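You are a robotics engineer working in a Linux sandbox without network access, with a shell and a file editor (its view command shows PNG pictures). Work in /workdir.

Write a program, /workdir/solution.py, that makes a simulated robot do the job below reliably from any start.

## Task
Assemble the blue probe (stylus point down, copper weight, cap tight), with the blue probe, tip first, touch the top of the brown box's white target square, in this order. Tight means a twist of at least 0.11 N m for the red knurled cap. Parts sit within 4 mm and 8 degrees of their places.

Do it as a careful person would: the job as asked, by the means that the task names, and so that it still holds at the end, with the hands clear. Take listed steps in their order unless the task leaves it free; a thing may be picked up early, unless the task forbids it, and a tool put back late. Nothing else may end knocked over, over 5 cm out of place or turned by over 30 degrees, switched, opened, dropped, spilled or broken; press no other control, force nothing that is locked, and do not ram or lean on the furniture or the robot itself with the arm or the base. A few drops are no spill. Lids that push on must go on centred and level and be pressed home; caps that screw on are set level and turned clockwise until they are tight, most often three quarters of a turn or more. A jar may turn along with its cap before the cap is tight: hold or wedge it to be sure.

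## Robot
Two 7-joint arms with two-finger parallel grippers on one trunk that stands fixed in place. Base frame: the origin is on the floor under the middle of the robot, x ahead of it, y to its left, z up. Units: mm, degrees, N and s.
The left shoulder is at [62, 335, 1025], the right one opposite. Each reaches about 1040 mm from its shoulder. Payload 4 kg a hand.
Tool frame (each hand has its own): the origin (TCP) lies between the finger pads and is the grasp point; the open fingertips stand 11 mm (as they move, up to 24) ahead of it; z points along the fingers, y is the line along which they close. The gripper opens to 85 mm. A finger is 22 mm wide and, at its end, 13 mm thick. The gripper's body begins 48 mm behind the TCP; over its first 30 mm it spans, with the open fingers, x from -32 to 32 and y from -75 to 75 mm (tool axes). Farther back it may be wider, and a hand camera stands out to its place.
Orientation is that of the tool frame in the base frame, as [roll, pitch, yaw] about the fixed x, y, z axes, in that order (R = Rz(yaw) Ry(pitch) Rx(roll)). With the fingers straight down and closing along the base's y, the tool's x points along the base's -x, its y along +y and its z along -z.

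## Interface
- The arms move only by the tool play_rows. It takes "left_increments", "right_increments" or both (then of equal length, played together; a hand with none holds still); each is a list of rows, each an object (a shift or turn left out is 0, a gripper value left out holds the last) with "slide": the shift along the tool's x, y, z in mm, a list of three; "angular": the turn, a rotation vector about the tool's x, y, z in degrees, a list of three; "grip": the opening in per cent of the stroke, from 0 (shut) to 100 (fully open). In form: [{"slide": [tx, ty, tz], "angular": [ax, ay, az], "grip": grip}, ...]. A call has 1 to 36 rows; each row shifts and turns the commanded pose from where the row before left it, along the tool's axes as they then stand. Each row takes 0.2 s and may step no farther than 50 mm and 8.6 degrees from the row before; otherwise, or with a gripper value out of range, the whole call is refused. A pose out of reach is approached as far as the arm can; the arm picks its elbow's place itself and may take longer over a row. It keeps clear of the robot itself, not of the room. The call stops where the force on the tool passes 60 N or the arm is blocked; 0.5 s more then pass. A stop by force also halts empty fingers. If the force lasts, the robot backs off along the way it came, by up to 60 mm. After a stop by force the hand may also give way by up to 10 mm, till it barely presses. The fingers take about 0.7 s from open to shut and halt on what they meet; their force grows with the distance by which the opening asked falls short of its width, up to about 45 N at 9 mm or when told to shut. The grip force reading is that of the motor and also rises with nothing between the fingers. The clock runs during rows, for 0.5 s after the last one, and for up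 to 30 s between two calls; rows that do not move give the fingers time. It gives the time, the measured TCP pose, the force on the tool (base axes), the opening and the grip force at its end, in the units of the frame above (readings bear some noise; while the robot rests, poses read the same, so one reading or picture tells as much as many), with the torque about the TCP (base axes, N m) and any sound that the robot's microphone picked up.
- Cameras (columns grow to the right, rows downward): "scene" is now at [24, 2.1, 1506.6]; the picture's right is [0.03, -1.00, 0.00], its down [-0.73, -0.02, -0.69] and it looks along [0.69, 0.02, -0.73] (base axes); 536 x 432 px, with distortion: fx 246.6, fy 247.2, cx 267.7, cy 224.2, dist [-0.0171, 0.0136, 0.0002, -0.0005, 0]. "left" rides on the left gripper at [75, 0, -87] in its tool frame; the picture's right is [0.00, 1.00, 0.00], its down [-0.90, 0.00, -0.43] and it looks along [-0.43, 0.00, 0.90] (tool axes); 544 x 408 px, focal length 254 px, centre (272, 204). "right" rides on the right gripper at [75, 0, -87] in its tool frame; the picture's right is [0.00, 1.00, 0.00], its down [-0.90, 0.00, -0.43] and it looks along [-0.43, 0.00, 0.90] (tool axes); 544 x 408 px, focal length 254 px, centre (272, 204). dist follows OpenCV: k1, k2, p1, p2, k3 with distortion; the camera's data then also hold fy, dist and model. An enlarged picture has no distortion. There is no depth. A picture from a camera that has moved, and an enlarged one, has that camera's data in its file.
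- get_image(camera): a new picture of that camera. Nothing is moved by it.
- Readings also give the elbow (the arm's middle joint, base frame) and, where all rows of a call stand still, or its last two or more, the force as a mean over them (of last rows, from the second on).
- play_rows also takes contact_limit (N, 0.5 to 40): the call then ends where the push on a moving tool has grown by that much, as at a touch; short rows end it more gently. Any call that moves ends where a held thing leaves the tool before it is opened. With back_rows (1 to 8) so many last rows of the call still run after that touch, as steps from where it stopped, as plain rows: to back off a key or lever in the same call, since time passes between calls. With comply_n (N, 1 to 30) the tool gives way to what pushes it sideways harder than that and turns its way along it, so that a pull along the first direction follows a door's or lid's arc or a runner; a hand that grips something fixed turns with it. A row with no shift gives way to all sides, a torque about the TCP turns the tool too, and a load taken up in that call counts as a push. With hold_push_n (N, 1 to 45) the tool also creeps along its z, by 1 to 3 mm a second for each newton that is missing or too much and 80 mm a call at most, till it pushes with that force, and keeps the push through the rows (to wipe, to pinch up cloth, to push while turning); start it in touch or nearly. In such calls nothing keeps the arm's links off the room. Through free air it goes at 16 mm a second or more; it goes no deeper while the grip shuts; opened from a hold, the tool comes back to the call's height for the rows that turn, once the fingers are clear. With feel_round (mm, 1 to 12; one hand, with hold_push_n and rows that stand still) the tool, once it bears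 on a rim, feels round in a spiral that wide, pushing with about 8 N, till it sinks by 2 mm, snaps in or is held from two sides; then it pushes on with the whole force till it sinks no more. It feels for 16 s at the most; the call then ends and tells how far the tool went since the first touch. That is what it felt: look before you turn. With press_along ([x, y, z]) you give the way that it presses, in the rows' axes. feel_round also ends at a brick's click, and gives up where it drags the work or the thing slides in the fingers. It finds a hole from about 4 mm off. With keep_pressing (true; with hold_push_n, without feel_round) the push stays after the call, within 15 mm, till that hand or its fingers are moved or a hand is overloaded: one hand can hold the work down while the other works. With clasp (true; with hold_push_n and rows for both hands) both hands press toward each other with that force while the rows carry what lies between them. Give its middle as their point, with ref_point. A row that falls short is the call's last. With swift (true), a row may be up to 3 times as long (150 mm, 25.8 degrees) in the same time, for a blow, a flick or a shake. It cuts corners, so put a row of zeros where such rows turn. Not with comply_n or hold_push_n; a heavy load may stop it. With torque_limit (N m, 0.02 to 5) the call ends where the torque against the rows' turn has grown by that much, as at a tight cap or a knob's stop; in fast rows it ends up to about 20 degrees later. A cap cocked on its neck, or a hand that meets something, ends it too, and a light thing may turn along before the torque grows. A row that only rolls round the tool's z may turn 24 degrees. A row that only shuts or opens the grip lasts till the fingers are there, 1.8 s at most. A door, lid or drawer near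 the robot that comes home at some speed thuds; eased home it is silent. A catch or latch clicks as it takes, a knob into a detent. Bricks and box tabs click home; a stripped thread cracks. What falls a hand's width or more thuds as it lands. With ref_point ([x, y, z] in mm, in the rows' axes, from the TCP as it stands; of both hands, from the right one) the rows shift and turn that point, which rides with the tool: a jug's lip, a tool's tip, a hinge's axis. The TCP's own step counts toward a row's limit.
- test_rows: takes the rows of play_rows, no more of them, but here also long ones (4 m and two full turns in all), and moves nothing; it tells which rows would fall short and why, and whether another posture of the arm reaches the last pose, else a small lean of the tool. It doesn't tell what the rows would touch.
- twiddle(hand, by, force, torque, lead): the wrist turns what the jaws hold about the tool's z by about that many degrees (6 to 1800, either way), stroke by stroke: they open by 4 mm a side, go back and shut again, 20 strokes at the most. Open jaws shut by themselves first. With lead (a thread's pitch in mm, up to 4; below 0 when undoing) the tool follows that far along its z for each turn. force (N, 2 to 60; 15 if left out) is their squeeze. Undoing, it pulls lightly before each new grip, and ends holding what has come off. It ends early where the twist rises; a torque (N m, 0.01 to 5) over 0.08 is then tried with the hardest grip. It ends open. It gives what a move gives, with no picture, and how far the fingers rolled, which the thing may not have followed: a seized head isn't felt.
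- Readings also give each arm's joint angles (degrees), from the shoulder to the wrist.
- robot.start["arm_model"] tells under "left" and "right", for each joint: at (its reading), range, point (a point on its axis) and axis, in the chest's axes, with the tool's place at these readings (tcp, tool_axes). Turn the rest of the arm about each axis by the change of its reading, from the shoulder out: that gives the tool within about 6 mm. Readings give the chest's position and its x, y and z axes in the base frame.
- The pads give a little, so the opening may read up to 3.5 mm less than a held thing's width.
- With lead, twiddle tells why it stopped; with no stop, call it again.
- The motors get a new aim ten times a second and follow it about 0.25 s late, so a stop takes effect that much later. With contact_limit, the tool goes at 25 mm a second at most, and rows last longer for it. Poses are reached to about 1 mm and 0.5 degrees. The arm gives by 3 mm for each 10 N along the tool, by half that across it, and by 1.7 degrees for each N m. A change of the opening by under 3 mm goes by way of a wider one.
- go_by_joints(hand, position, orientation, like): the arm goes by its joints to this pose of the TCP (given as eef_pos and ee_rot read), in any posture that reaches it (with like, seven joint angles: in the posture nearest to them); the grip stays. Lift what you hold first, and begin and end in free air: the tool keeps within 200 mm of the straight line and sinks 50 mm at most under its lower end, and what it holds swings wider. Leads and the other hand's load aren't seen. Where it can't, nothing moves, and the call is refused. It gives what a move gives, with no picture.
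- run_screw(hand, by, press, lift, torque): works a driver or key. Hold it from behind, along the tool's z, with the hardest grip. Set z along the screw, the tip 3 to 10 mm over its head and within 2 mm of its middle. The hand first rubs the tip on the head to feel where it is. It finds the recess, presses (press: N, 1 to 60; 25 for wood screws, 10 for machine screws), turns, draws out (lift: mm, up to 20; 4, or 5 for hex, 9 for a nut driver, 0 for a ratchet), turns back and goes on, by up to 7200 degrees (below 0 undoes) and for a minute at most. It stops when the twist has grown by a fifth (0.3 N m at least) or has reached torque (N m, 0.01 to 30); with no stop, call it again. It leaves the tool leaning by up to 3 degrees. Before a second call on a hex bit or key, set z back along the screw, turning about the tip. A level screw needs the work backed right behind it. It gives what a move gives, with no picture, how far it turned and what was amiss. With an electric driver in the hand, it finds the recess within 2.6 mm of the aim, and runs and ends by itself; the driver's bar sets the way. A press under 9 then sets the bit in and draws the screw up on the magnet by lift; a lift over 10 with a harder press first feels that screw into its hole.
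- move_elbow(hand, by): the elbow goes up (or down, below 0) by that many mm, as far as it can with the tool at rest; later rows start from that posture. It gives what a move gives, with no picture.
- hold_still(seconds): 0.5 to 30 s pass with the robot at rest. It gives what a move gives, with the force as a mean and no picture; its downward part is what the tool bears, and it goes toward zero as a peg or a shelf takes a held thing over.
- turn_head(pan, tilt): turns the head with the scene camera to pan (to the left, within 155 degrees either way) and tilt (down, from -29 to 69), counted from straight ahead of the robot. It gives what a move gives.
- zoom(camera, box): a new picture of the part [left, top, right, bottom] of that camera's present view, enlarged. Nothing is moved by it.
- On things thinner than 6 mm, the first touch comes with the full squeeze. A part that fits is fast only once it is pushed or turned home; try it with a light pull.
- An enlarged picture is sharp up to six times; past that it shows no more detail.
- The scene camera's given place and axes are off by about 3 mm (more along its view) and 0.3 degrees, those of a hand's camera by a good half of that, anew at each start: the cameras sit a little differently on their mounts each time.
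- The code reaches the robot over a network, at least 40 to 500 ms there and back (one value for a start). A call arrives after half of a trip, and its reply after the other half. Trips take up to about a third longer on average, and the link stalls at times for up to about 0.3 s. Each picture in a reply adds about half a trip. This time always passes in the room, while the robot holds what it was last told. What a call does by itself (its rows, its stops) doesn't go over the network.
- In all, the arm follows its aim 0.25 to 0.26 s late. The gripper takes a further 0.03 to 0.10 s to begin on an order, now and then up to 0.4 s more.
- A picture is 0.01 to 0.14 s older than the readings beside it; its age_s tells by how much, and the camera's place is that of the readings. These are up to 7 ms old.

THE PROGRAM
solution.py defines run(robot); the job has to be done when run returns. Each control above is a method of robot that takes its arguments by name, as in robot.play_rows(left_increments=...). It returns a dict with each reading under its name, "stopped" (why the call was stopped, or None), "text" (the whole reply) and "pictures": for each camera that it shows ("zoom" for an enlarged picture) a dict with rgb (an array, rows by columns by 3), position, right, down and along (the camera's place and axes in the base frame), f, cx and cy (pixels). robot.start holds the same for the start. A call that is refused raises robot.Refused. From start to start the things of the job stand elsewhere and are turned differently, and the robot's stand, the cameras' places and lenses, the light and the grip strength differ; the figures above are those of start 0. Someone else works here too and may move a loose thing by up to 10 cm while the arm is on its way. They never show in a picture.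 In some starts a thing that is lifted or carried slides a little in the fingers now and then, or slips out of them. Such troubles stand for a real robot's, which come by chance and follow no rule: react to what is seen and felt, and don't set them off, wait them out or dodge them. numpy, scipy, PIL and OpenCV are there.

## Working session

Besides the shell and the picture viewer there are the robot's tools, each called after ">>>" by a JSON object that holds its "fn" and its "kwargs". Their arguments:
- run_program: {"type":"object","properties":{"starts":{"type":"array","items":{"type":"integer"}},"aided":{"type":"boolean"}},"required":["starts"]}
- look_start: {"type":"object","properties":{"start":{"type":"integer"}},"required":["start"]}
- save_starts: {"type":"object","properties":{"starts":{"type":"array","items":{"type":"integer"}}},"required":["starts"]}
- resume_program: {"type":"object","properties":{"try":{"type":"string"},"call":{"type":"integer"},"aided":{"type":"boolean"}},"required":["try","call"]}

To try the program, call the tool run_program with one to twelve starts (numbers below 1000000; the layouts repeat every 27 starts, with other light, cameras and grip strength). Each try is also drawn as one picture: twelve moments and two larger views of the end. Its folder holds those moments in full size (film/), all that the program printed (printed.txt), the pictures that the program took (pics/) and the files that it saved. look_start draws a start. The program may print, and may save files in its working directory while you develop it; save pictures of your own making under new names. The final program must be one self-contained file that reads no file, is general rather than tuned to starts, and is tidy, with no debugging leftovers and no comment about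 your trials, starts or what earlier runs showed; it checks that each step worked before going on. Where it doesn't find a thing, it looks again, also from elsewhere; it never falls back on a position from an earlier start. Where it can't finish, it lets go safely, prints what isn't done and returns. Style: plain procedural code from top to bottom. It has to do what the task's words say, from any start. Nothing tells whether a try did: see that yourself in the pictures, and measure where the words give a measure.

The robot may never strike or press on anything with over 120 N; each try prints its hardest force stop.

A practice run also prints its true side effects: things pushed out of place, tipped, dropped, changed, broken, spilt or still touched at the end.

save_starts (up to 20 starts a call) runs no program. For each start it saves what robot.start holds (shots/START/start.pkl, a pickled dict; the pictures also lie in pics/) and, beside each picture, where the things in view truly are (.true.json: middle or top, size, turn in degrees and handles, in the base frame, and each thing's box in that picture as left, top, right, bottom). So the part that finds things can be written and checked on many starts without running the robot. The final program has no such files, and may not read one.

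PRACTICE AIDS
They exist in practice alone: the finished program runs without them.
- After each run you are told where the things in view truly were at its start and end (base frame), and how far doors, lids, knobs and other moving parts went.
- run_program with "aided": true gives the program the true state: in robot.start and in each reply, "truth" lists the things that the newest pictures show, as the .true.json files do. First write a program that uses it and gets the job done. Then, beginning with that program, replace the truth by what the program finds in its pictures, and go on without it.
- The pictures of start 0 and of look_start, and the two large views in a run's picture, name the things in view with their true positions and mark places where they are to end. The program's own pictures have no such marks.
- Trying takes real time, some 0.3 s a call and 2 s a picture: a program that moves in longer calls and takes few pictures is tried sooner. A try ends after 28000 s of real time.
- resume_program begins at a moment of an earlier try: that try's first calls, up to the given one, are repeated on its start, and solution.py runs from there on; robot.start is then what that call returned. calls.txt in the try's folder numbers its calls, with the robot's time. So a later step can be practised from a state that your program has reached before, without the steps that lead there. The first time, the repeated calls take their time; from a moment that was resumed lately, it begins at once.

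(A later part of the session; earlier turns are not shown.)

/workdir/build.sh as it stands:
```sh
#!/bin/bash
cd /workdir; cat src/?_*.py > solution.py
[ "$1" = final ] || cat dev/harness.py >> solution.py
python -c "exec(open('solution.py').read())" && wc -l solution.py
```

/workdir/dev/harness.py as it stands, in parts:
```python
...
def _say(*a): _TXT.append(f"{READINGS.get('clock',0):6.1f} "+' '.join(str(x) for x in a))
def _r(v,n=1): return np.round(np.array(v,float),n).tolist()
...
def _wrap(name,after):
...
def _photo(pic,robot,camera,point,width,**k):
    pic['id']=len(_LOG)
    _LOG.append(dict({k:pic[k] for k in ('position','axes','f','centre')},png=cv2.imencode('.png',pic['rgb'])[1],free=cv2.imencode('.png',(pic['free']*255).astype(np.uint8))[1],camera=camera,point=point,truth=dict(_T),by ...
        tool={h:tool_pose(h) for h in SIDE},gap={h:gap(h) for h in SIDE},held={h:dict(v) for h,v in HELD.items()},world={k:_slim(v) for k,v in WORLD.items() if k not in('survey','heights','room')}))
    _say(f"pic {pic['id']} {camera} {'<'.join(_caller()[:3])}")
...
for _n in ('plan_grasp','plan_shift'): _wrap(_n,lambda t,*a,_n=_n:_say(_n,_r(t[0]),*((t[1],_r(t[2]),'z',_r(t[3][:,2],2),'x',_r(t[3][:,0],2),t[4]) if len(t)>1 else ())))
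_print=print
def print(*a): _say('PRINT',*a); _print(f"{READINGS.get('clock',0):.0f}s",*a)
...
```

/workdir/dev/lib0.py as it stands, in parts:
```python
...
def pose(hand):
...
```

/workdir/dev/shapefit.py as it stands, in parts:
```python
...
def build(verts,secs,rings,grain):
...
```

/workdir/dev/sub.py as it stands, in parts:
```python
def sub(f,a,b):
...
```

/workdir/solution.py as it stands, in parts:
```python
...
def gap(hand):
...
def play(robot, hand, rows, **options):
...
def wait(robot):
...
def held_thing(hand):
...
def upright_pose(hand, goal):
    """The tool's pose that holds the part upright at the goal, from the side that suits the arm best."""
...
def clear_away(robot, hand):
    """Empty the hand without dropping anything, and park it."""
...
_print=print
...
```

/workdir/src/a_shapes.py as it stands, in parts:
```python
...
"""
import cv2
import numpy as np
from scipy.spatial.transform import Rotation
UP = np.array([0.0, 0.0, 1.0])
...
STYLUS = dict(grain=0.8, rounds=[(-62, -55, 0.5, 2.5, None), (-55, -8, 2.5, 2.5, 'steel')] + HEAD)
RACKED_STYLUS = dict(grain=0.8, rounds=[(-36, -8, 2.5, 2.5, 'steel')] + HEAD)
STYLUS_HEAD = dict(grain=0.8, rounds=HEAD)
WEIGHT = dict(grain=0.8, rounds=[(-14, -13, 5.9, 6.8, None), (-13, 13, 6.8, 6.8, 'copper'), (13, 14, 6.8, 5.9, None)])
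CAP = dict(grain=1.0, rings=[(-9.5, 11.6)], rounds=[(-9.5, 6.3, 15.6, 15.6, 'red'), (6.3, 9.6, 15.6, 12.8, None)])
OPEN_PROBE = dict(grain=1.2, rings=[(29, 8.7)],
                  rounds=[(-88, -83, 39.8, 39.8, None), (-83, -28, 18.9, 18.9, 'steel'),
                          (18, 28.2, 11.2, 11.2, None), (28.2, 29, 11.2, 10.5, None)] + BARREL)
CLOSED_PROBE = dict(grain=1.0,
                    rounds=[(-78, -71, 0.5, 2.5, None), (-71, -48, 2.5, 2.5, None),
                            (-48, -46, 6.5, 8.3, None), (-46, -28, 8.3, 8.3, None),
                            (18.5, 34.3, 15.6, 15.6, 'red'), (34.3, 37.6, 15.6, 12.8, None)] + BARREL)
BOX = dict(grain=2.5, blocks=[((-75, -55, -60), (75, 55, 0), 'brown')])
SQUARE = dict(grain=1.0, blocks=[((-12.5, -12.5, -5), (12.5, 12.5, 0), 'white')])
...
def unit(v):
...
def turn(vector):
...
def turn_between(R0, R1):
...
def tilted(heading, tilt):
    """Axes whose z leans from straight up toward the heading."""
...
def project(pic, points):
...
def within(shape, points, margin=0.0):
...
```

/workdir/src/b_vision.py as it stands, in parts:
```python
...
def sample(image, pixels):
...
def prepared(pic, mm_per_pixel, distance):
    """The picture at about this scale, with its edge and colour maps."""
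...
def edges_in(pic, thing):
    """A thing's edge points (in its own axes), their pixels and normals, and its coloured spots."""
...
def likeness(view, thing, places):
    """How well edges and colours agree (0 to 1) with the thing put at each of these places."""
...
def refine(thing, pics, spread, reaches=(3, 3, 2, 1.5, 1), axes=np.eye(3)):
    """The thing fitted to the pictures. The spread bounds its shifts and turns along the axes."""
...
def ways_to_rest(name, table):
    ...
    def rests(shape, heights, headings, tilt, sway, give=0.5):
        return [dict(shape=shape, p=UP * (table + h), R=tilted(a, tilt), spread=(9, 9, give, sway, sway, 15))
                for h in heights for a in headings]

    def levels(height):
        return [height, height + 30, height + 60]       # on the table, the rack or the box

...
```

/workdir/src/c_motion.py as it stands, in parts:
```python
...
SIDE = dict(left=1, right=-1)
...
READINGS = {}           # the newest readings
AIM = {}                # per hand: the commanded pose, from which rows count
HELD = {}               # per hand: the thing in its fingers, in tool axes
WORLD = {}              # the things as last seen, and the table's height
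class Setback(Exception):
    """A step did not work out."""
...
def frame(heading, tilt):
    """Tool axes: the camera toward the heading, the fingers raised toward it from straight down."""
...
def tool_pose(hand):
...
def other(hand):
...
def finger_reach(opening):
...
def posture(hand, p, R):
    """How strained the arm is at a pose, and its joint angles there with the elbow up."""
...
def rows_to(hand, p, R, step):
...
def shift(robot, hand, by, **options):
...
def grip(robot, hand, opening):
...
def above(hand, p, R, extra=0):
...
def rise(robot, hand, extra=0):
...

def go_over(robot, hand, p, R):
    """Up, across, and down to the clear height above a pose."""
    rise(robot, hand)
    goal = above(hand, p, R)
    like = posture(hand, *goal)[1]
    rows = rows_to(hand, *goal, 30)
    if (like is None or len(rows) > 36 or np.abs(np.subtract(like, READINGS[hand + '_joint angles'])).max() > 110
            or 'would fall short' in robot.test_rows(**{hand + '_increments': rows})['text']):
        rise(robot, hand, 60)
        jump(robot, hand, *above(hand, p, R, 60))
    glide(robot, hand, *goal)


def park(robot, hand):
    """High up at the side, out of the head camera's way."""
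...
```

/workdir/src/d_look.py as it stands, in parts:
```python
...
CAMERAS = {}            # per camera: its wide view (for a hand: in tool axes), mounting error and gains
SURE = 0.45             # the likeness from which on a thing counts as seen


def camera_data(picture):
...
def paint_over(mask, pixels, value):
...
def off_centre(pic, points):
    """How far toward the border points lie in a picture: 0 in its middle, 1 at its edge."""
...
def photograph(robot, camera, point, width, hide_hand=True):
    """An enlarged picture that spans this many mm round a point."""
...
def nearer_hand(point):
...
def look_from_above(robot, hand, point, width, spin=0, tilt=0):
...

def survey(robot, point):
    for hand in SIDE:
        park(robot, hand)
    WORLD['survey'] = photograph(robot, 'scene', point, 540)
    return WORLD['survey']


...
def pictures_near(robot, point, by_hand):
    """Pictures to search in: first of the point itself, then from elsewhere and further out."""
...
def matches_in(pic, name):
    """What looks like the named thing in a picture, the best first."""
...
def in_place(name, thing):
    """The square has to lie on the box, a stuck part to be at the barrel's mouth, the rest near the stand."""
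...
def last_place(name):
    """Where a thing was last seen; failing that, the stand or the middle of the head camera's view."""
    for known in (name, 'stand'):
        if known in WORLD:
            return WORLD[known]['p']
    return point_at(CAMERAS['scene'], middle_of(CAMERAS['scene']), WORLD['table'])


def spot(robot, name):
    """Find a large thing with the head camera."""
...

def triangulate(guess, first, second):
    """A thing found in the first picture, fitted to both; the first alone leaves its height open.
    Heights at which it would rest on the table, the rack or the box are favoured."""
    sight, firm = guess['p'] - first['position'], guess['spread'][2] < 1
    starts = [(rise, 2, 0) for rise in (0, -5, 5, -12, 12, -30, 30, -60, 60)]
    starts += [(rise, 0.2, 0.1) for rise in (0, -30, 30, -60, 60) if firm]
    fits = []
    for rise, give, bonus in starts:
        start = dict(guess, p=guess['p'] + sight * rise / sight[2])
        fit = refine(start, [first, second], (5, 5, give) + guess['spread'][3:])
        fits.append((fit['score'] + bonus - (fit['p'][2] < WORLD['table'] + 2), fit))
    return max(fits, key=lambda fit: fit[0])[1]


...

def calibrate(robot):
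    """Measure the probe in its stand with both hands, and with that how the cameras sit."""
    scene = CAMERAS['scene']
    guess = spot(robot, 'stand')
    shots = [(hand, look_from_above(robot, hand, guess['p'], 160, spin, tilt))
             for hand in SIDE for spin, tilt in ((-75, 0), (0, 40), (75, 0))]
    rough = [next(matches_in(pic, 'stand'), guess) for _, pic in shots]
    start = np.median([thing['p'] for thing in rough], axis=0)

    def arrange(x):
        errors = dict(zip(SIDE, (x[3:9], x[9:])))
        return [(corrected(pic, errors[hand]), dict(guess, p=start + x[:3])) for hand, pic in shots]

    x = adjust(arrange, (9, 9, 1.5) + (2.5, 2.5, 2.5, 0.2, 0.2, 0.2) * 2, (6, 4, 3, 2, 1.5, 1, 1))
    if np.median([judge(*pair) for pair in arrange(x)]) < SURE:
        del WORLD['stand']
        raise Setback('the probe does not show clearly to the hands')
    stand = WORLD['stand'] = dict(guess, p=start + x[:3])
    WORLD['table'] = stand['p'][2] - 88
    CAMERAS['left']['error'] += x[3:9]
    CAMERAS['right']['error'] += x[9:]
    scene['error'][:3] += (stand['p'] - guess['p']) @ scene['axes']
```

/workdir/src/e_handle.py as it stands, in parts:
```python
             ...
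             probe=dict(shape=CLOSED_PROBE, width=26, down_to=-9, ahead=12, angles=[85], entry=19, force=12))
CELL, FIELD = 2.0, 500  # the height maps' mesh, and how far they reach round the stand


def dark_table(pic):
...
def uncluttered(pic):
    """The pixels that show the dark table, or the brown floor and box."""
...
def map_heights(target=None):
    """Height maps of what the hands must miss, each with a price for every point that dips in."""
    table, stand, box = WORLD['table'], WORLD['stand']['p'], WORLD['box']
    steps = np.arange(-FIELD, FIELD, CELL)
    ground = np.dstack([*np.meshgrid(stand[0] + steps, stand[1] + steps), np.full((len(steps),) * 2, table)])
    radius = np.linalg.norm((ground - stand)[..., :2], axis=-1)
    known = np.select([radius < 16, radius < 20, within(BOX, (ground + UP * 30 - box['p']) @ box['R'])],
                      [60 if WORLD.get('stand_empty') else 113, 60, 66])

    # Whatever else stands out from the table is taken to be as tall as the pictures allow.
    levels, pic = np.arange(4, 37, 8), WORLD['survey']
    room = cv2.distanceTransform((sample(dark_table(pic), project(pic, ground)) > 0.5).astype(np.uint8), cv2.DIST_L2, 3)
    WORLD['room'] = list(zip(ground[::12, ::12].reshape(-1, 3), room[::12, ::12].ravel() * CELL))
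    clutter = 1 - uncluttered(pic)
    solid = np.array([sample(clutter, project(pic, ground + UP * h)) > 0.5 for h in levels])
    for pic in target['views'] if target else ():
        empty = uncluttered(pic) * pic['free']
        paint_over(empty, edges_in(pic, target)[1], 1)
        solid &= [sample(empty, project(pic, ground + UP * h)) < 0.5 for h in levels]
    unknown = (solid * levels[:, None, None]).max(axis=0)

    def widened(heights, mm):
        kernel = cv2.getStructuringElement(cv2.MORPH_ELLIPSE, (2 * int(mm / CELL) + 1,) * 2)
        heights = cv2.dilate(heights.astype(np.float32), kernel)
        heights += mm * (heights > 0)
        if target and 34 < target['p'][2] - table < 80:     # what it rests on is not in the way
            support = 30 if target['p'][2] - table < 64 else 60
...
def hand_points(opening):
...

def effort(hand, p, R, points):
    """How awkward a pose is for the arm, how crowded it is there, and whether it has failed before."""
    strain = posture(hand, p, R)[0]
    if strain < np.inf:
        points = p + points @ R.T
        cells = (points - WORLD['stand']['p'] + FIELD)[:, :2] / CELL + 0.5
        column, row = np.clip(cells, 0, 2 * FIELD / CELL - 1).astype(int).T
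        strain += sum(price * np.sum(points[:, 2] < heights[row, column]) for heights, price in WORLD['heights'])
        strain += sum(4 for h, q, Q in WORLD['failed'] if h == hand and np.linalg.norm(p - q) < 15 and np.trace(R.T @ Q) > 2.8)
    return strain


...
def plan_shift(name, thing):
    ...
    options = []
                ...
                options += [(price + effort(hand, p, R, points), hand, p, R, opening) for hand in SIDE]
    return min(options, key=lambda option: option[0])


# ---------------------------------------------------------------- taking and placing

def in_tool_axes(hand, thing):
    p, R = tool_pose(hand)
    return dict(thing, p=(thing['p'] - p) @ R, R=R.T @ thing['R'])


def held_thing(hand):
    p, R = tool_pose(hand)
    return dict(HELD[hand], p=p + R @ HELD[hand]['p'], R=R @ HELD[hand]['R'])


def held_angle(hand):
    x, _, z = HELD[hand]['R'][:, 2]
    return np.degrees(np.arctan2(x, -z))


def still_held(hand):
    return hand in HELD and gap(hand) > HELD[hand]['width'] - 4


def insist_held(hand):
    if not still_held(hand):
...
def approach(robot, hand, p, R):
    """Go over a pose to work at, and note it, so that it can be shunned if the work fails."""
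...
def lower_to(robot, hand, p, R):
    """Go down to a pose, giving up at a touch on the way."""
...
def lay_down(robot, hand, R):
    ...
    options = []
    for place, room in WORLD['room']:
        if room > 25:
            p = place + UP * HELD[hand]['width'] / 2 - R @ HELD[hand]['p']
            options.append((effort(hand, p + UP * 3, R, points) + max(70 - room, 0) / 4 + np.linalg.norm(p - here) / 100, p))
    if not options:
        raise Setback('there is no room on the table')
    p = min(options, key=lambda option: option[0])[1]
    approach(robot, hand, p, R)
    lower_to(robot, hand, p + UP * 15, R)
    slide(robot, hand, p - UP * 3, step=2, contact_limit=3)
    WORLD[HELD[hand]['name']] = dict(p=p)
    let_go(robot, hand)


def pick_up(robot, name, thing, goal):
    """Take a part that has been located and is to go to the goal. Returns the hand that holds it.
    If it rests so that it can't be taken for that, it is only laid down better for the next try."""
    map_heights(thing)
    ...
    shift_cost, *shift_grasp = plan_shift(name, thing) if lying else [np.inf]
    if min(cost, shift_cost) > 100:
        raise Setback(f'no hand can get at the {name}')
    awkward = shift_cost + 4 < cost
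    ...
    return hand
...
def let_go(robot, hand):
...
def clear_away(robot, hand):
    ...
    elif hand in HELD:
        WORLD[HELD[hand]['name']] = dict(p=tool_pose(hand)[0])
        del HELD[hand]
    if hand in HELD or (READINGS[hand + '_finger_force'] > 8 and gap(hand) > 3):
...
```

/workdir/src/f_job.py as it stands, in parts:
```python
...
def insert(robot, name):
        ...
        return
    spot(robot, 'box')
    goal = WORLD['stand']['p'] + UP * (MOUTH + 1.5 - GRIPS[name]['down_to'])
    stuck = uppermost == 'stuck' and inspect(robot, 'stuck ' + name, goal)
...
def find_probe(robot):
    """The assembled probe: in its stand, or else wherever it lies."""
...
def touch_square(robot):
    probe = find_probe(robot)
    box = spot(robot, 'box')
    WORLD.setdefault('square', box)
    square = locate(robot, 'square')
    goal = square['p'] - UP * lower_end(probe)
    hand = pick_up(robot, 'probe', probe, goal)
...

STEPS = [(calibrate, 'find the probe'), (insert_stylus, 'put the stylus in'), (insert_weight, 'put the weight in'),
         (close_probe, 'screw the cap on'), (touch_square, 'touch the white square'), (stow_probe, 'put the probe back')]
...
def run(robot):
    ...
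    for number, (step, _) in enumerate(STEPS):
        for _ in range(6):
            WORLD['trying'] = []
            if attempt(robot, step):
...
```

```bash
cd /workdir; cp -r src /tmp/src_v4; cat > /tmp/e1.py <<'EOF'
exec(open('/workdir/dev/sub.py').read())
# ---- motion
sub('c_motion.py','''def go_over(robot, hand, p, R):
    """Up, across, and down to the clear height above a pose."""
    rise(robot, hand)
    goal = above(hand, p, R)
    like = posture(hand, *goal)[1]
    rows = rows_to(hand, *goal, 30)
    if (like is None or len(rows) > 36 or np.abs(np.subtract(like, READINGS[hand + '_joint angles'])).max() > 110
            or 'would fall short' in robot.test_rows(**{hand + '_increments': rows})['text']):
''','''def has_straight_way(robot, hand, p, R):
    """Whether the arm gets to a pose in a straight line, with no joint having to flip or unwind."""
    (p0, R0), rows = AIM[hand], rows_to(hand, p, R, 30)
    angles = [posture(hand, p0 + share * (p - p0), R0 @ turn(share * turn_between(R0, R)))[1]
              for share in np.linspace(0, 1, 25)]
    return (None not in angles and len(rows) <= 36 and np.abs(np.diff(angles, axis=0)).max() < 60
            and np.abs(np.subtract(angles[-1], READINGS[hand + '_joint angles'])).max() < 110
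            and 'would fall short' not in robot.test_rows(**{hand + '_increments': rows})['text'])


def go_over(robot, hand, p, R):
    """Up, across, and down to the clear height above a pose."""
    rise(robot, hand)
    goal = above(hand, p, R)
    if not has_straight_way(robot, hand, *goal):
''')
# ---- rests
s=open('/workdir/src/b_vision.py').read()
a=s.index("    def levels(height):")
s=s[:a]+'''    def level(shape, height, headings, tilt, sway):
        """On the table, the rack or the box."""
        return rests(shape, [height, height + 30, height + 60], headings, tilt, sway)

    def leaning(shape, height, step, tilts):
        return [rest for tilt in tilts for rest in rests(shape, [height], range(0, 360, step), tilt, 10, 15)]

    if name == 'stylus':
        return [rests(RACKED_STYLUS, [66], [0], 0, 4), level(STYLUS, 7.5, range(0, 360, 6), 83, 4),
                leaning(STYLUS, 60, 8, (20, 35, 55))]
    if name == 'stuck stylus':
        return [rests(STYLUS_HEAD, [126], [0], 0, 6)]
    if name == 'stuck weight':
        return [rests(WEIGHT, [130], [0], 0, 6, 2)]
    if name == 'weight':
        return [level(WEIGHT, 14, [0], 0, 1) + level(WEIGHT, 6.8, range(0, 180, 15), 90, 2),
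                leaning(WEIGHT, 25, 20, (30, 60))]
    if name == 'cap':
        return [level(CAP, 9.5, [0], 0, 1) + rests(CAP, [120], [0], 0, 3, 3) + level(CAP, 9.5, [0], 180, 1)
                + rests(CAP, [15.6], range(0, 360, 15), 90, 2), leaning(CAP, 25, 30, (25, 55, 125, 155))]
    if name == 'stand':
        return [rests(OPEN_PROBE, [88], [0], 0, 0.1)]
    if name == 'probe':
        return [level(CLOSED_PROBE, 14.3, range(0, 360, 6), 86, 4), leaning(CLOSED_PROBE, 60, 8, (20, 40, 60))]
    if name == 'box':
        return [rests(BOX, [60], range(0, 180, 5), 0, 0.1)]
    return [rests(SQUARE, [66], range(0, 90, 10), 0, 8, 2)]
'''
s=s.replace('''        return [dict(shape=shape, p=UP * (table + h), R=tilted(a, tilt), spread=(9, 9, give, sway, sway, 15))
                for h in heights for a in headings]

    def level''','''        return [dict(shape=shape, p=UP * (table + h), R=tilted(a, tilt), spread=(9, 9, give, sway, sway, 15))
                for h in heights for a in headings]

    def level''')
open('/workdir/src/b_vision.py','w').write(s)
# ---- looking
sub('d_look.py','''def survey(robot, point):
    for hand in SIDE:
        park(robot, hand)
    WORLD['survey'] = photograph(robot, 'scene', point, 540)
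    return WORLD['survey']
''','''def survey(robot, point, width=540):
    for hand in SIDE:
        park(robot, hand)
    return photograph(robot, 'scene', point, width)
''')
sub('d_look.py','''    """Where a thing was last seen; failing that, the stand or the middle of the head camera's view."""
    for known in (name, 'stand'):''','''    """Where a thing was last seen; failing that, what it belongs to, or the middle of the head camera's view."""
    for known in (name, 'box' if name == 'square' else 'stand'):''')
s=open('/workdir/src/d_look.py').read()
a=s.index("def triangulate"); b=s.index("def calibrate")
s=s[:a]+'''def look_around(robot):
    """Find the box anew, and take in the whole table round the stand."""
    spot(robot, 'box')
    WORLD['overview'] = survey(robot, WORLD['stand']['p'] - 60 * UP, 800)
    WORLD.setdefault('first overview', WORLD['overview'])


def ground(height=0):
    """The points of a map of the table round the stand, at this height above it."""
    steps = np.arange(-FIELD, FIELD, CELL)
    x, y = np.meshgrid(WORLD['stand']['p'][0] + steps, WORLD['stand']['p'][1] + steps)
    return np.dstack([x, y, np.full(x.shape, WORLD['table'] + height)])


def changed_places():
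    """The places at which the table looks different from how it looked at first."""
    points = ground(25)
    before, now = (sample(cv2.blur(np.dstack([pic['rgb'], pic['free']]), (3, 3)), project(pic, points))
                   for pic in (WORLD['first overview'], WORLD['overview']))
    changed = (np.abs(now - before).max(axis=2) > 30) & (now[..., 3] * before[..., 3] > 0.99)
    count, labels = cv2.connectedComponents(cv2.dilate(changed.astype(np.uint8), np.ones((7, 7))))
    patches = [points[changed & (labels == label)] for label in range(1, count)]
    return [patch.mean(axis=0) for patch in patches if len(patch) > 12]


def leaning_start(guess, first, second):
    """Of the poses that look like the guess in the first picture, the one that suits the second best."""
    sight = guess['p'] - first['position']
    places = guess['p'] + np.outer(WORLD['table'] + np.arange(5, 135, 1.5) - guess['p'][2], sight / sight[2])
    views = [prepared(pic, guess['shape']['grain'] * 1.3, np.linalg.norm(sight)) for pic in (first, second)]
    starts = []
    for swing in range(-120, 121, 4):
        swung = dict(guess, R=turn(unit(np.cross(sight, guess['R'][:, 2])) * swing) @ guess['R'])
        merit = sum(likeness(view, swung, places) for view in views)
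        starts.append(dict(swung, p=places[merit.argmax()], merit=merit.max()))
    return max(starts, key=lambda start: start['merit'])


def triangulate(guess, first, second):
    """A thing found in the first picture, fitted to both; the first alone leaves its height open.
    Heights at which it would rest on the table, the rack or the box are favoured."""
    sight, sway = guess['p'] - first['position'], guess['spread'][3:]

    def fit(start, spread, bonus):
        thing = refine(start, [first, second], spread)
        return dict(thing, merit=thing['score'] + bonus - (thing['p'][2] < WORLD['table'] + 4))

    def raised(by):
        return dict(guess, p=guess['p'] + sight * by / sight[2])

    fits = [fit(raised(by), (5, 5, 2) + sway, 0) for by in (0, -5, 5, -12, 12, -30, 30, -60, 60)]
    if guess['spread'][2] < 1:
        fits += [fit(raised(by), (5, 5, 0.2) + sway, 0.1) for by in (0, -30, 30, -60, 60)]
    if 'rounds' in guess['shape']:
        fits.append(fit(leaning_start(guess, first, second), (5, 5, 5, 8, 8, 8), -0.03))
    return max(fits, key=lambda thing: thing['merit'])


def inspect(robot, name, point):
    """The exact pose of a thing near this point, seen from two sides, or None if it isn't there."""
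    guess, first = None, None
    for spin in (-45, 45, -45, 120, -120):
        pic = look_from_above(robot, nearer_hand(point), point, 150 if first else 220, spin)
        thing = first and triangulate(guess, first, pic)
        if thing and thing['score'] > SURE * 0.8 and in_place(name, thing):
            return dict(thing, views=[first, pic])
        found = next(matches_in(pic, name), None)
        if found:
            guess, point, first = found, found['p'], pic if off_centre(pic, found['p']) < 0.7 else None
        elif spin > 0 and not guess:
            break
    return None


def places_to_look(robot, name):
    """For a thing that was seen before: its last place and those that have changed. Then whatever looks like it."""
    last = last_place(name)
    if name in WORLD:
        places = sorted(changed_places(), key=lambda place: np.linalg.norm(place - last))
        yield from places[:1] + [last] + places[1:8]
    for pic in pictures_near(robot, last, True):
        for guess in matches_in(pic, name):
            yield guess['p']


def locate(robot, name):
    """Search for a small thing and measure where it is."""
    tried = []
    for place in places_to_look(robot, name):
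        if all(np.linalg.norm(place - earlier) > 30 for earlier in tried):
            tried.append(place)
            thing = inspect(robot, name, place)
            if thing:
                WORLD[name] = thing
                return thing
    raise Setback(f'the {name} is nowhere to be seen')


'''+s[b:]
s=s.replace('''SURE = 0.45             # the likeness from which on a thing counts as seen
''','''SURE = 0.45             # the likeness from which on a thing counts as seen
CELL, FIELD = 2.0, 500  # the mesh of maps of the table, and how far they reach round the stand
''')
open('/workdir/src/d_look.py','w').write(s)
# ---- handling
sub('e_handle.py','''CELL, FIELD = 2.0, 500  # the height maps' mesh, and how far they reach round the stand
''','')
sub('e_handle.py','''    table, stand, box = WORLD['table'], WORLD['stand']['p'], WORLD['box']
    steps = np.arange(-FIELD, FIELD, CELL)
    ground = np.dstack([*np.meshgrid(stand[0] + steps, stand[1] + steps), np.full((len(steps),) * 2, table)])
    radius = np.linalg.norm((ground - stand)[..., :2], axis=-1)
    known = np.select([radius < 16, radius < 20, within(BOX, (ground + UP * 30 - box['p']) @ box['R'])],
                      [60 if WORLD.get('stand_empty') else 113, 60, 66])

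    # Whatever else stands out from the table is taken to be as tall as the pictures allow.
    levels, pic = np.arange(4, 37, 8), WORLD['survey']
    room = cv2.distanceTransform((sample(dark_table(pic), project(pic, ground)) > 0.5).astype(np.uint8), cv2.DIST_L2, 3)
    WORLD['room'] = list(zip(ground[::12, ::12].reshape(-1, 3), room[::12, ::12].ravel() * CELL))
    clutter = 1 - uncluttered(pic)
    solid = np.array([sample(clutter, project(pic, ground + UP * h)) > 0.5 for h in levels])
    for pic in target['views'] if target else ():
        empty = uncluttered(pic) * pic['free']
        paint_over(empty, edges_in(pic, target)[1], 1)
        solid &= [sample(empty, project(pic, ground + UP * h)) < 0.5 for h in levels]
''','''    table, stand, box = WORLD['table'], WORLD['stand']['p'], WORLD['box']
    radius = np.linalg.norm((ground() - stand)[..., :2], axis=-1)
    known = np.select([radius < 16, radius < 20, within(BOX, (ground(30) - box['p']) @ box['R'])],
                      [60 if WORLD.get('stand_empty') else 113, 60, 66])

    # Whatever else stands out from the table is taken to be as tall as the pictures allow.
    levels, overview = np.arange(4, 37, 8), WORLD['overview']
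    bare, clutter = dark_table(overview), 1 - uncluttered(overview)
    solid = np.array([sample(clutter, project(overview, ground(h))) > 0.5 for h in levels])
    if target:
        paint_over(bare, edges_in(overview, target)[1], 1)
        for pic in target['views']:
            empty = uncluttered(pic) * pic['free']
            paint_over(empty, edges_in(pic, target)[1], 1)
            solid &= [sample(empty, project(pic, ground(h))) < 0.5 for h in levels]
    bare = sample(bare, project(overview, ground())) > 0.5
    WORLD['room'] = cv2.distanceTransform(bare.astype(np.uint8), cv2.DIST_L2, 3) * CELL
''')
sub('e_handle.py','''def effort(hand, p, R, points):
    """How awkward a pose is for the arm, how crowded it is there, and whether it has failed before."""
    strain = posture(hand, p, R)[0]
    if strain < np.inf:
        points = p + points @ R.T
        cells = (points - WORLD['stand']['p'] + FIELD)[:, :2] / CELL + 0.5
        column, row = np.clip(cells, 0, 2 * FIELD / CELL - 1).astype(int).T
        strain += sum(price * np.sum(points[:, 2] < heights[row, column]) for heights, price in WORLD['heights'])
''','''def cells_under(points):
    cells = (points - WORLD['stand']['p'] + FIELD)[..., 1::-1] / CELL + 0.5
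    return tuple(np.clip(cells, 0, 2 * FIELD / CELL - 1).astype(int).T)


def crowding(points):
    cells = cells_under(points)
    return sum(price * np.sum(points[:, 2] < heights[cells]) for heights, price in WORLD['heights'])


def lack_of_room(place):
    return max(70 - WORLD['room'][cells_under(place)], 0) / 4


def effort(hand, p, R, points):
    """How awkward a pose is for the arm, how crowded it is there, and whether it has failed before."""
    strain = posture(hand, p, R)[0]
    if strain < np.inf:
        strain += crowding(p + points @ R.T)
''')
sub('e_handle.py','''    return min(options, key=lambda option: option[0])


# ---------------------------------------------------------------- taking and placing
''','''    return min(options, key=lambda option: option[0])


def plan_push(thing):
    """The easiest way to push a lying part into the open with shut fingers: (effort, hand, p, R, way)."""
    body = thing['p'] + edges_in(thing['views'][0], thing)[0] @ thing['R'].T
    points, options = hand_points(0), []
    for heading, aside, length in product(range(0, 360, 15), (-8, 0, 8), (45, 90)):
        ahead, left, _ = tilted(heading, 0).T
        behind = (thing['p'] + left * aside - ahead * back - UP * 4 for back in range(20, 61, 2))
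        start = next((place for place in behind if np.linalg.norm((body - place)[:, :2], axis=1).min() > 20), None)
        if start is None:
            continue
        way = ahead * length
        outlook = crowding(thing['p'] + np.outer(np.linspace(0.2, 1, 10), way)) + lack_of_room(thing['p'] + way)
        for hand, spin, tilt in product(SIDE, range(0, 360, 90), (-20, 0, 20)):
            R = frame(heading + spin, tilt)
            p = start - R[:, 2] * finger_reach(0) + UP * 8 * abs(R[2, 0])
            cost = max(effort(hand, p + way * share, R, points) for share in (0, 0.5, 1))
            options.append((cost + outlook + abs(aside) / 8, hand, p, R, way))
    return min(options, key=lambda option: option[0], default=[np.inf])


# ---------------------------------------------------------------- taking and placing
''')
sub('e_handle.py','''    for place, room in WORLD['room']:
        if room > 25:
            p = place + UP * HELD[hand]['width'] / 2 - R @ HELD[hand]['p']
            options.append((effort(hand, p + UP * 3, R, points) + max(70 - room, 0) / 4 + np.linalg.norm(p - here) / 100, p))
    if not options:
        raise Setback('there is no room on the table')
    p = min(options, key=lambda option: option[0])[1]
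''','''    for place in ground(HELD[hand]['width'] / 2)[::12, ::12][WORLD['room'][::12, ::12] > 25]:
        p = place - R @ HELD[hand]['p']
        cost = effort(hand, p + UP * 3, R, points) + lack_of_room(place) + np.linalg.norm(p - here) / 100
        options.append((cost, place, p))
    if not options:
        raise Setback('there is no room on the table')
    _, place, p = min(options, key=lambda option: option[0])
''')
sub('e_handle.py','''    WORLD[HELD[hand]['name']] = dict(p=p)
    let_go(robot, hand)
''','''    WORLD[HELD[hand]['name']] = dict(p=place)
    let_go(robot, hand)


def push(robot, hand, p, R, way):
    park(robot, other(hand))
    approach(robot, hand, p, R)
    grip(robot, hand, 0)
    lower_to(robot, hand, p, R)
    shift(robot, hand, way, step=4, contact_limit=4)
    shift(robot, hand, -5 * unit(way))
''')
sub('e_handle.py','''    If it rests so that it can't be taken for that, it is only laid down better for the next try."""''','''    If it rests so that it can't be taken for that, it is only pushed or laid down better for the next try."""''')
sub('e_handle.py','''    if min(cost, shift_cost) > 100:
''','''    push_cost, *pushing = plan_push(thing) if lying and min(cost, shift_cost) > 15 else [np.inf]
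    if push_cost + 5 < min(cost, shift_cost, 100):
        push(robot, *pushing)
        raise Setback(f'the {name} had to be pushed into the open')
    if min(cost, shift_cost) > 100:
''')
sub('e_handle.py','''        WORLD[HELD[hand]['name']] = dict(p=tool_pose(hand)[0])
        del HELD[hand]''','''        WORLD[HELD.pop(hand)['name']] = dict(p=np.append(tool_pose(hand)[0][:2], WORLD['table'] + 25))''')
sub('a_shapes.py','''import cv2
''','''from itertools import product

import cv2
''')
s=open('/workdir/src/f_job.py').read()
s=s.replace("    spot(robot, 'box')\n    goal","    look_around(robot)\n    goal").replace("    spot(robot, 'box')\n    map_heights","    look_around(robot)\n    map_heights").replace("    spot(robot, 'box')\n    cap =","    look_around(robot)\n    cap =").replace("        spot(robot, 'box')\n        probe","        look_around(robot)\n        probe")
s=s.replace('''    probe = find_probe(robot)
    box = spot(robot, 'box')
    WORLD.setdefault('square', box)
    square = locate(robot, 'square')
''','''    look_around(robot)
    square = locate(robot, 'square')
    probe = find_probe(robot)
''')
s=s.replace("        for _ in range(6):\n","        for _ in range(TRIES):\n").replace("STEPS = [","TRIES = 10\nSTEPS = [")
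open('/workdir/src/f_job.py','w').write(s)
s=open('/workdir/dev/harness.py').read()
s=s.replace("if k not in('survey','heights','room')","if k not in('overview','first overview','heights','room')")
s=s.replace("_print=print","_wrap('plan_push',lambda t,*a:_say('plan_push',_r(t[0]),*((t[1],_r(t[2]),'z',_r(t[3][:,2],2),'x',_r(t[3][:,0],2),_r(t[4])) if len(t)>1 else ())))\n_wrap('changed_places',lambda t:_say('changed',_r(t,0)))\n_print=print")
s=s.replace("cv2.imencode('.png',pic['rgb'])[1]","cv2.imencode('.jpg',pic['rgb'],[cv2.IMWRITE_JPEG_QUALITY,97,cv2.IMWRITE_JPEG_SAMPLING_FACTOR,cv2.IMWRITE_JPEG_SAMPLING_FACTOR_444])[1]")
open('/workdir/dev/harness.py','w').write(s)
EOF
python /tmp/e1.py; grep -n "spot(robot" src/*.py; grep -n "survey'\]" src/*.py; ./build.sh; python -c "import cv2; print(cv2.__version__, cv2.IMWRITE_JPEG_SAMPLING_FACTOR_444)"; cat dev/t23.py
```

```text
src/d_look.py:151:def spot(robot, name):
src/d_look.py:165:    spot(robot, 'box')
src/d_look.py:264:    guess = spot(robot, 'stand')
1592 solution.py
4.12.0 1118481
exec(open('/workdir/dev/v.py').read())
for f in ('c_motion','d_look','e_handle'): exec(open(f'/workdir/src/{f}.py').read())
# re-triangulate + re-plan at every 'take'
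for run in sorted(glob.glob('/workdir/runs/'+sys.argv[1])):
    L=load(os.path.basename(run))
    for e in L:
        if e['by'][0]!='take': continue
        name={'insert_stylus':'stylus','insert_weight':'weight','close_probe':'cap'}.get(next((b for b in e['by'] if b in('insert_stylus','insert_weight','close_probe')),None))
        if not name: continue
        WORLD.clear(); WORLD.update(e['world']); WORLD['failed']=[]
        WORLD['survey']=[x for x in L[:e['id']] if x['by'][0]=='survey'][-1]
        v=[x for x in L[:e['id']] if x['by'][0]=='look_from_above'][-2:]
        g=next(matches_in(v[0],name),None)
        if g is None: print(os.path.basename(run),name,'no guess'); continue
        t=dict(triangulate(g,*v),views=v); tr=e['truth'][TN[name]]
        map_heights(t); goal=WORLD['stand']['p']+UP*33
        a=plan_grasp(name,t,goal,GRIPS[name]['angles']); lying=abs(t['R'][2,2])<0.95
        b=plan_shift(name,t) if lying else [np.nan]
        print(os.path.basename(run),e['id'],name,'lying' if lying else '',f"score {t['score']:.2f} err",np.round(t['p']-t['R'][:,2]*TZ[name]-tr['centre'],1),f"grasp {a[0]:.1f} {a[1]} open {a[4]} z{np.round(a[3][:,2],2)} shift {b[0]:.1f}")
```

```bash
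cd /workdir; sed -i "s/WORLD\['survey'\]/WORLD['overview']/" dev/t23.py dev/t24.py; cat >> dev/t23.py <<'EOF'
        if lying and min(a[0],b[0])>15:
            t0=time.process_time(); c=plan_push(t); print('    push',round(c[0],1),c[1],np.round(c[2]),'z',np.round(c[3][:,2],2),'y',np.round(c[3][:,1],2),np.round(c[4]),f'cpu {time.process_time()-t0:.0f}')
EOF
(python dev/t23.py '02[34]_start[26]*' > /tmp/o1.txt 2>&1 &  python dev/t23.py '02[024]_start[14]*' > /tmp/o2.txt 2>&1; wait); cat /tmp/o1.txt /tmp/o2.txt | cut -c1-150
```

```text
023_start24 12 stylus  score 0.65 err [0.7 0.2 0.2] grasp 0.0 right open 32 z[ 0.3   0.17 -0.94] shift nan
023_start24 21 weight  score 0.85 err [0.6 0.3 0.2] grasp 0.1 right open 32 z[ 0.22  0.26 -0.94] shift nan
023_start24 29 cap  score 0.94 err [ 0.1 -0.3  0.7] grasp 0.0 right open 49 z[ 0.09  0.15 -0.98] shift nan
023_start25 12 stylus  score 0.65 err [0.5 0.6 0.6] grasp 0.0 right open 32 z[ 0.3   0.17 -0.94] shift nan
023_start25 21 weight  score 0.85 err [-0.2  0.3  0.5] grasp 0.0 right open 32 z[ 0.32  0.12 -0.94] shift nan
023_start25 29 cap  score 0.94 err [11.7 62.7  1. ] grasp 0.0 right open 49 z[ 0.09  0.15 -0.98] shift nan
023_start25 34 cap  score 0.93 err [-0.2  0.1  1.1] grasp 0.0 right open 49 z[ 0.15  0.09 -0.98] shift nan
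023_start26 12 stylus  score 0.66 err [-0.2  0.9  0.6] grasp 0.0 left open 32 z[ 0.3  -0.17 -0.94] shift nan
023_start26 21 weight  score 0.84 err [ 0.4 -0.1  0.6] grasp 0.0 right open 32 z[ 0.3   0.17 -0.94] shift nan
023_start26 29 cap  score 0.94 err [0.3 0.3 1. ] grasp 0.1 left open 49 z[ 0.12 -0.32 -0.94] shift nan
024_start21 12 stylus  score 0.65 err [ 0.  -0.3  0.8] grasp 0.0 left open 32 z[ 0.3  -0.17 -0.94] shift nan
024_start21 19 weight  score 0.82 err [-0.2 -0.5  0.8] grasp 0.0 left open 32 z[ 0.26 -0.22 -0.94] shift nan
024_start21 25 cap  score 0.93 err [-0.  -0.2  1.3] grasp 0.0 left open 49 z[ 0.16 -0.06 -0.98] shift nan
024_start21 30 cap  score 0.90 err [0.3 0.3 1.2] grasp 0.0 left open 49 z[ 0.17 -0.03 -0.98] shift nan
024_start21 35 cap lying score 0.66 err [0.  0.7 0.4] grasp 0.9 right open 49 z[ 0.34 -0.06 -0.94] shift 0.0
024_start21 40 cap lying score 0.76 err [0.2 0.6 0.4] grasp 0.9 right open 49 z[ 0.32 -0.03 -0.95] shift 0.0
024_start21 47 cap  score 0.93 err [-0.6  0.5  1.3] grasp 0.0 right open 49 z[ 0.09  0.15 -0.98] shift nan
024_start6 12 stylus  score 0.66 err [0.3 0.4 0.6] grasp 0.1 left open 32 z[ 0.3  -0.17 -0.94] shift nan
024_start6 41 stylus lying score 0.49 err [ 1.5 -0.4 -0.7] grasp 92.2 left open 22 z[ 0.31  0.   -0.95] shift 113.5
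    push 20.3 left [730.  -5. 829.] z [ 0.09 -0.33 -0.94] y [-0.97 -0.26  0.  ] [43. 12.  0.] cpu 2
020_start10 13 stylus lying score 0.15 err [-87.8 124.5   5.4] grasp 325.0 left open 32 z[ 0.11  0.05 -0.99] shift 154.0
    push 10.4 left [616.  93. 891.] z [ 0.34 -0.   -0.94] y [-0. -1.  0.] [ -0. -90.   0.] cpu 8
020_start10 22 stylus  score 0.69 err [-0.8  0.2  0.5] grasp 0.0 left open 32 z[ 0.3  -0.17 -0.94] shift nan
020_start10 31 weight lying score 0.66 err [0.1 0.2 0.3] grasp 2.9 right open 32 z[ 0.07  0.17 -0.98] shift 0.1
020_start10 39 weight lying score 0.69 err [ 69.  -71.9   0.3] grasp 2.6 right open 32 z[ 0.06  0.16 -0.98] shift 0.1
020_start10 45 weight lying score 0.75 err [-0.2  0.1  0.3] grasp 3.2 left open 32 z[ 0.15  0.08 -0.99] shift 0.0
020_start10 51 weight lying score 0.43 err [-0.9  1.7  0.3] grasp 2.1 right open 32 z[-0. -0. -1.] shift 0.0
020_start10 57 weight lying score 0.73 err [-0.   0.2  0.3] grasp 3.3 left open 32 z[ 0.15  0.08 -0.99] shift 0.0
020_start10 65 cap  score 0.94 err [0.4 0.3 1. ] grasp 0.0 left open 49 z[ 0.17 -0.03 -0.98] shift nan
020_start14 12 stylus  score 0.68 err [-0.   0.7  0.8] grasp 0.0 left open 32 z[ 0.3  -0.17 -0.94] shift nan
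020_start14 21 weight  score 0.76 err [-0.2  0.6 -2.9] grasp 0.0 left open 32 z[ 0.3  -0.17 -0.94] shift nan
020_start14 29 cap  score 0.93 err [-0.2 -0.1  1.2] grasp 0.1 left open 49 z[ 0.16 -0.06 -0.98] shift nan
020_start15 12 stylus  score 0.61 err [ 0.7 -0.3  0.3] grasp 0.1 left open 32 z[ 0.26 -0.22 -0.94] shift nan
020_start15 21 weight  score 0.83 err [-0.   0.5  0.3] grasp 0.2 left open 32 z[ 0.17 -0.3  -0.94] shift nan
020_start15 29 cap  score 0.94 err [-0.2  0.3  0.7] grasp 0.0 right open 49 z[ 0.16  0.06 -0.98] shift nan
022_start10 12 stylus  score 0.70 err [-0.7  0.3  0.3] grasp 0.0 left open 32 z[ 0.3  -0.17 -0.94] shift nan
022_start10 21 weight lying score 0.66 err [0.3 0.5 0.1] grasp 3.0 right open 32 z[ 0.07  0.18 -0.98] shift 0.1
022_start10 29 cap  score 0.94 err [0.1 0.5 0.8] grasp 0.0 left open 49 z[ 0.17 -0.03 -0.98] shift nan
022_start16 12 stylus  score 0.66 err [-1.2  0.2  0.4] grasp 0.0 left open 32 z[ 0.22 -0.26 -0.94] shift nan
022_start16 21 weight  score 0.84 err [-0.1 -0.1  0.4] grasp 0.0 right open 32 z[ 0.32  0.12 -0.94] shift nan
022_start16 29 cap  score 0.93 err [ 0.5 -0.4  0.9] grasp 0.1 right open 49 z[ 0.16  0.06 -0.98] shift nan
022_start17 12 stylus  score 0.57 err [0.6 0.4 0.4] grasp 0.0 right open 32 z[ 0.3   0.17 -0.94] shift nan
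022_start17 21 weight  score 0.85 err [0.2 0.4 0.4] grasp 0.1 right open 32 z[ 0.3   0.17 -0.94] shift nan
022_start17 29 cap  score 0.94 err [ 0.6 -0.3  0.9] grasp 0.0 left open 49 z[ 0.16 -0.06 -0.98] shift nan
022_start18 12 stylus  score 0.63 err [-0.   0.2  0.4] grasp 0.0 right open 32 z[ 0.34  0.06 -0.94] shift nan
022_start18 21 weight  score 0.85 err [0.1 0.2 0.4] grasp 0.0 right open 32 z[ 0.34  0.06 -0.94] shift nan
022_start18 29 cap  score 0.93 err [ 0.4 -0.2  0.9] grasp 0.2 right open 49 z[ 0.11  0.13 -0.98] shift nan
022_start19 12 stylus  score 0.65 err [0.4 0.4 0.5] grasp 0.0 left open 32 z[ 0.26 -0.22 -0.94] shift nan
022_start19 25 weight  score 0.87 err [-0.6 -0.1  0.5] grasp 0.0 left open 32 z[ 0.22 -0.26 -0.94] shift nan
022_start19 31 weight lying score 0.78 err [ 0.1 -0.3  0.2] grasp 3.2 left open 32 z[ 0. -0. -1.] shift 3.1
022_start19 39 cap  score 0.93 err [-0.6 -0.4  1. ] grasp 0.1 right open 49 z[ 0.06  0.16 -0.98] shift nan
024_start4 12 stylus  score 0.69 err [ 0.5 -0.2  0.3] grasp 0.0 left open 32 z[ 0.26 -0.22 -0.94] shift nan
024_start4 28 stylus lying score 0.59 err [-0.9 -0.3 -0.5] grasp 23.5 left open 32 z[-0.03 -0.29 -0.96] shift 1.3
024_start4 36 stylus lying score 0.55 err [-0.3 -0.9 -0.8] grasp 0.7 right open 32 z[ 0.    0.04 -1.  ] shift 0.0
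024_start4 45 weight  score 0.85 err [-0.1  0.3  0.2] grasp 0.1 left open 32 z[ 0.17 -0.3  -0.94] shift nan
024_start4 51 weight lying score 0.75 err [-0.3 -0.   0. ] grasp 1.1 right open 32 z[-0.  0. -1.] shift 0.4
024_start4 59 cap  score 0.94 err [ 0.5 -0.   0.7] grasp 0.0 right open 49 z[ 0.17  0.03 -0.98] shift nan
```

```bash
cd /workdir; cat > dev/chaos.py <<'EOF'

# ======== deliberate drops (practice only)
_DROPS=dict(DROPSPEC)
_rng=None; TRIES=25
class _Enough(Exception): pass
def _drop(robot,hand):
    _say('CHAOS drop',HELD[hand]['name'],_r(held_thing(hand)['p']))
    play(robot,hand,[dict(grip=(gap(hand)+7)/0.85)]); wait(robot); grip(robot,hand,0)
    raise Setback('chaos')
_bring=bring_over; _HOME={}; _FAILS=[0]
def bring_over(robot,hand,goal):
    global _rng
    if _rng is None: _rng=np.random.default_rng(int(abs(AIM[hand][0].sum())*10)+SEED)
    name=HELD[hand]['name']; home=_HOME.setdefault(name,held_thing(hand)['p']); _FAILS[0]=0
    if _DROPS.get(name,0)>0:
        _DROPS[name]-=1
        while True:
            q=home+(goal-home)*_rng.choice([0,_rng.random(),_rng.random(),_rng.random(),1])
            if np.linalg.norm((q-WORLD['stand']['p'])[:2])>6 or name in('cap','probe'): break
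        q[2]=goal[2]; q[:2]+=_rng.normal(0,1.5,2)
        approach(robot,hand,*upright_pose(hand,q))
        _drop(robot,hand)
    if STOP and not any(_DROPS.values()):
        clear_away(robot,hand); raise _Enough
    return _bring(robot,hand,goal)
_withdraw=withdraw
def withdraw(robot):
    _withdraw(robot); _FAILS[0]+=1
    if _FAILS[0]>5 or READINGS['clock']>3500: _print('GAVE UP',_DROPS); raise _Enough
_places=places_to_look
def places_to_look(robot,name):
    for i,p in enumerate(_places(robot,name)):
        if i>11: _print('SEARCH GAVE UP',_DROPS); raise _Enough
        yield p
_run0=_run
def _run(r):
    try: _run0(r)
    except _Enough: _print('enough')
_p0=print
def print(*a):
    if 'chaos' not in str(a): _p0(*a)
EOF
cat > dev/mkchaos.sh <<'EOF'
#!/bin/bash
# mkchaos.sh 'stylus=1,weight=1' seed stop
cd /workdir; ./build.sh; sed "s/DROPSPEC/$1/; s/SEED/$2/; s/STOP/${3:-1}/" dev/chaos.py >> solution.py; python -c "exec(open('solution.py').read())"
EOF
dev/mkchaos.sh 'stylus=5' 1 1
```

```text
1592 solution.py
```

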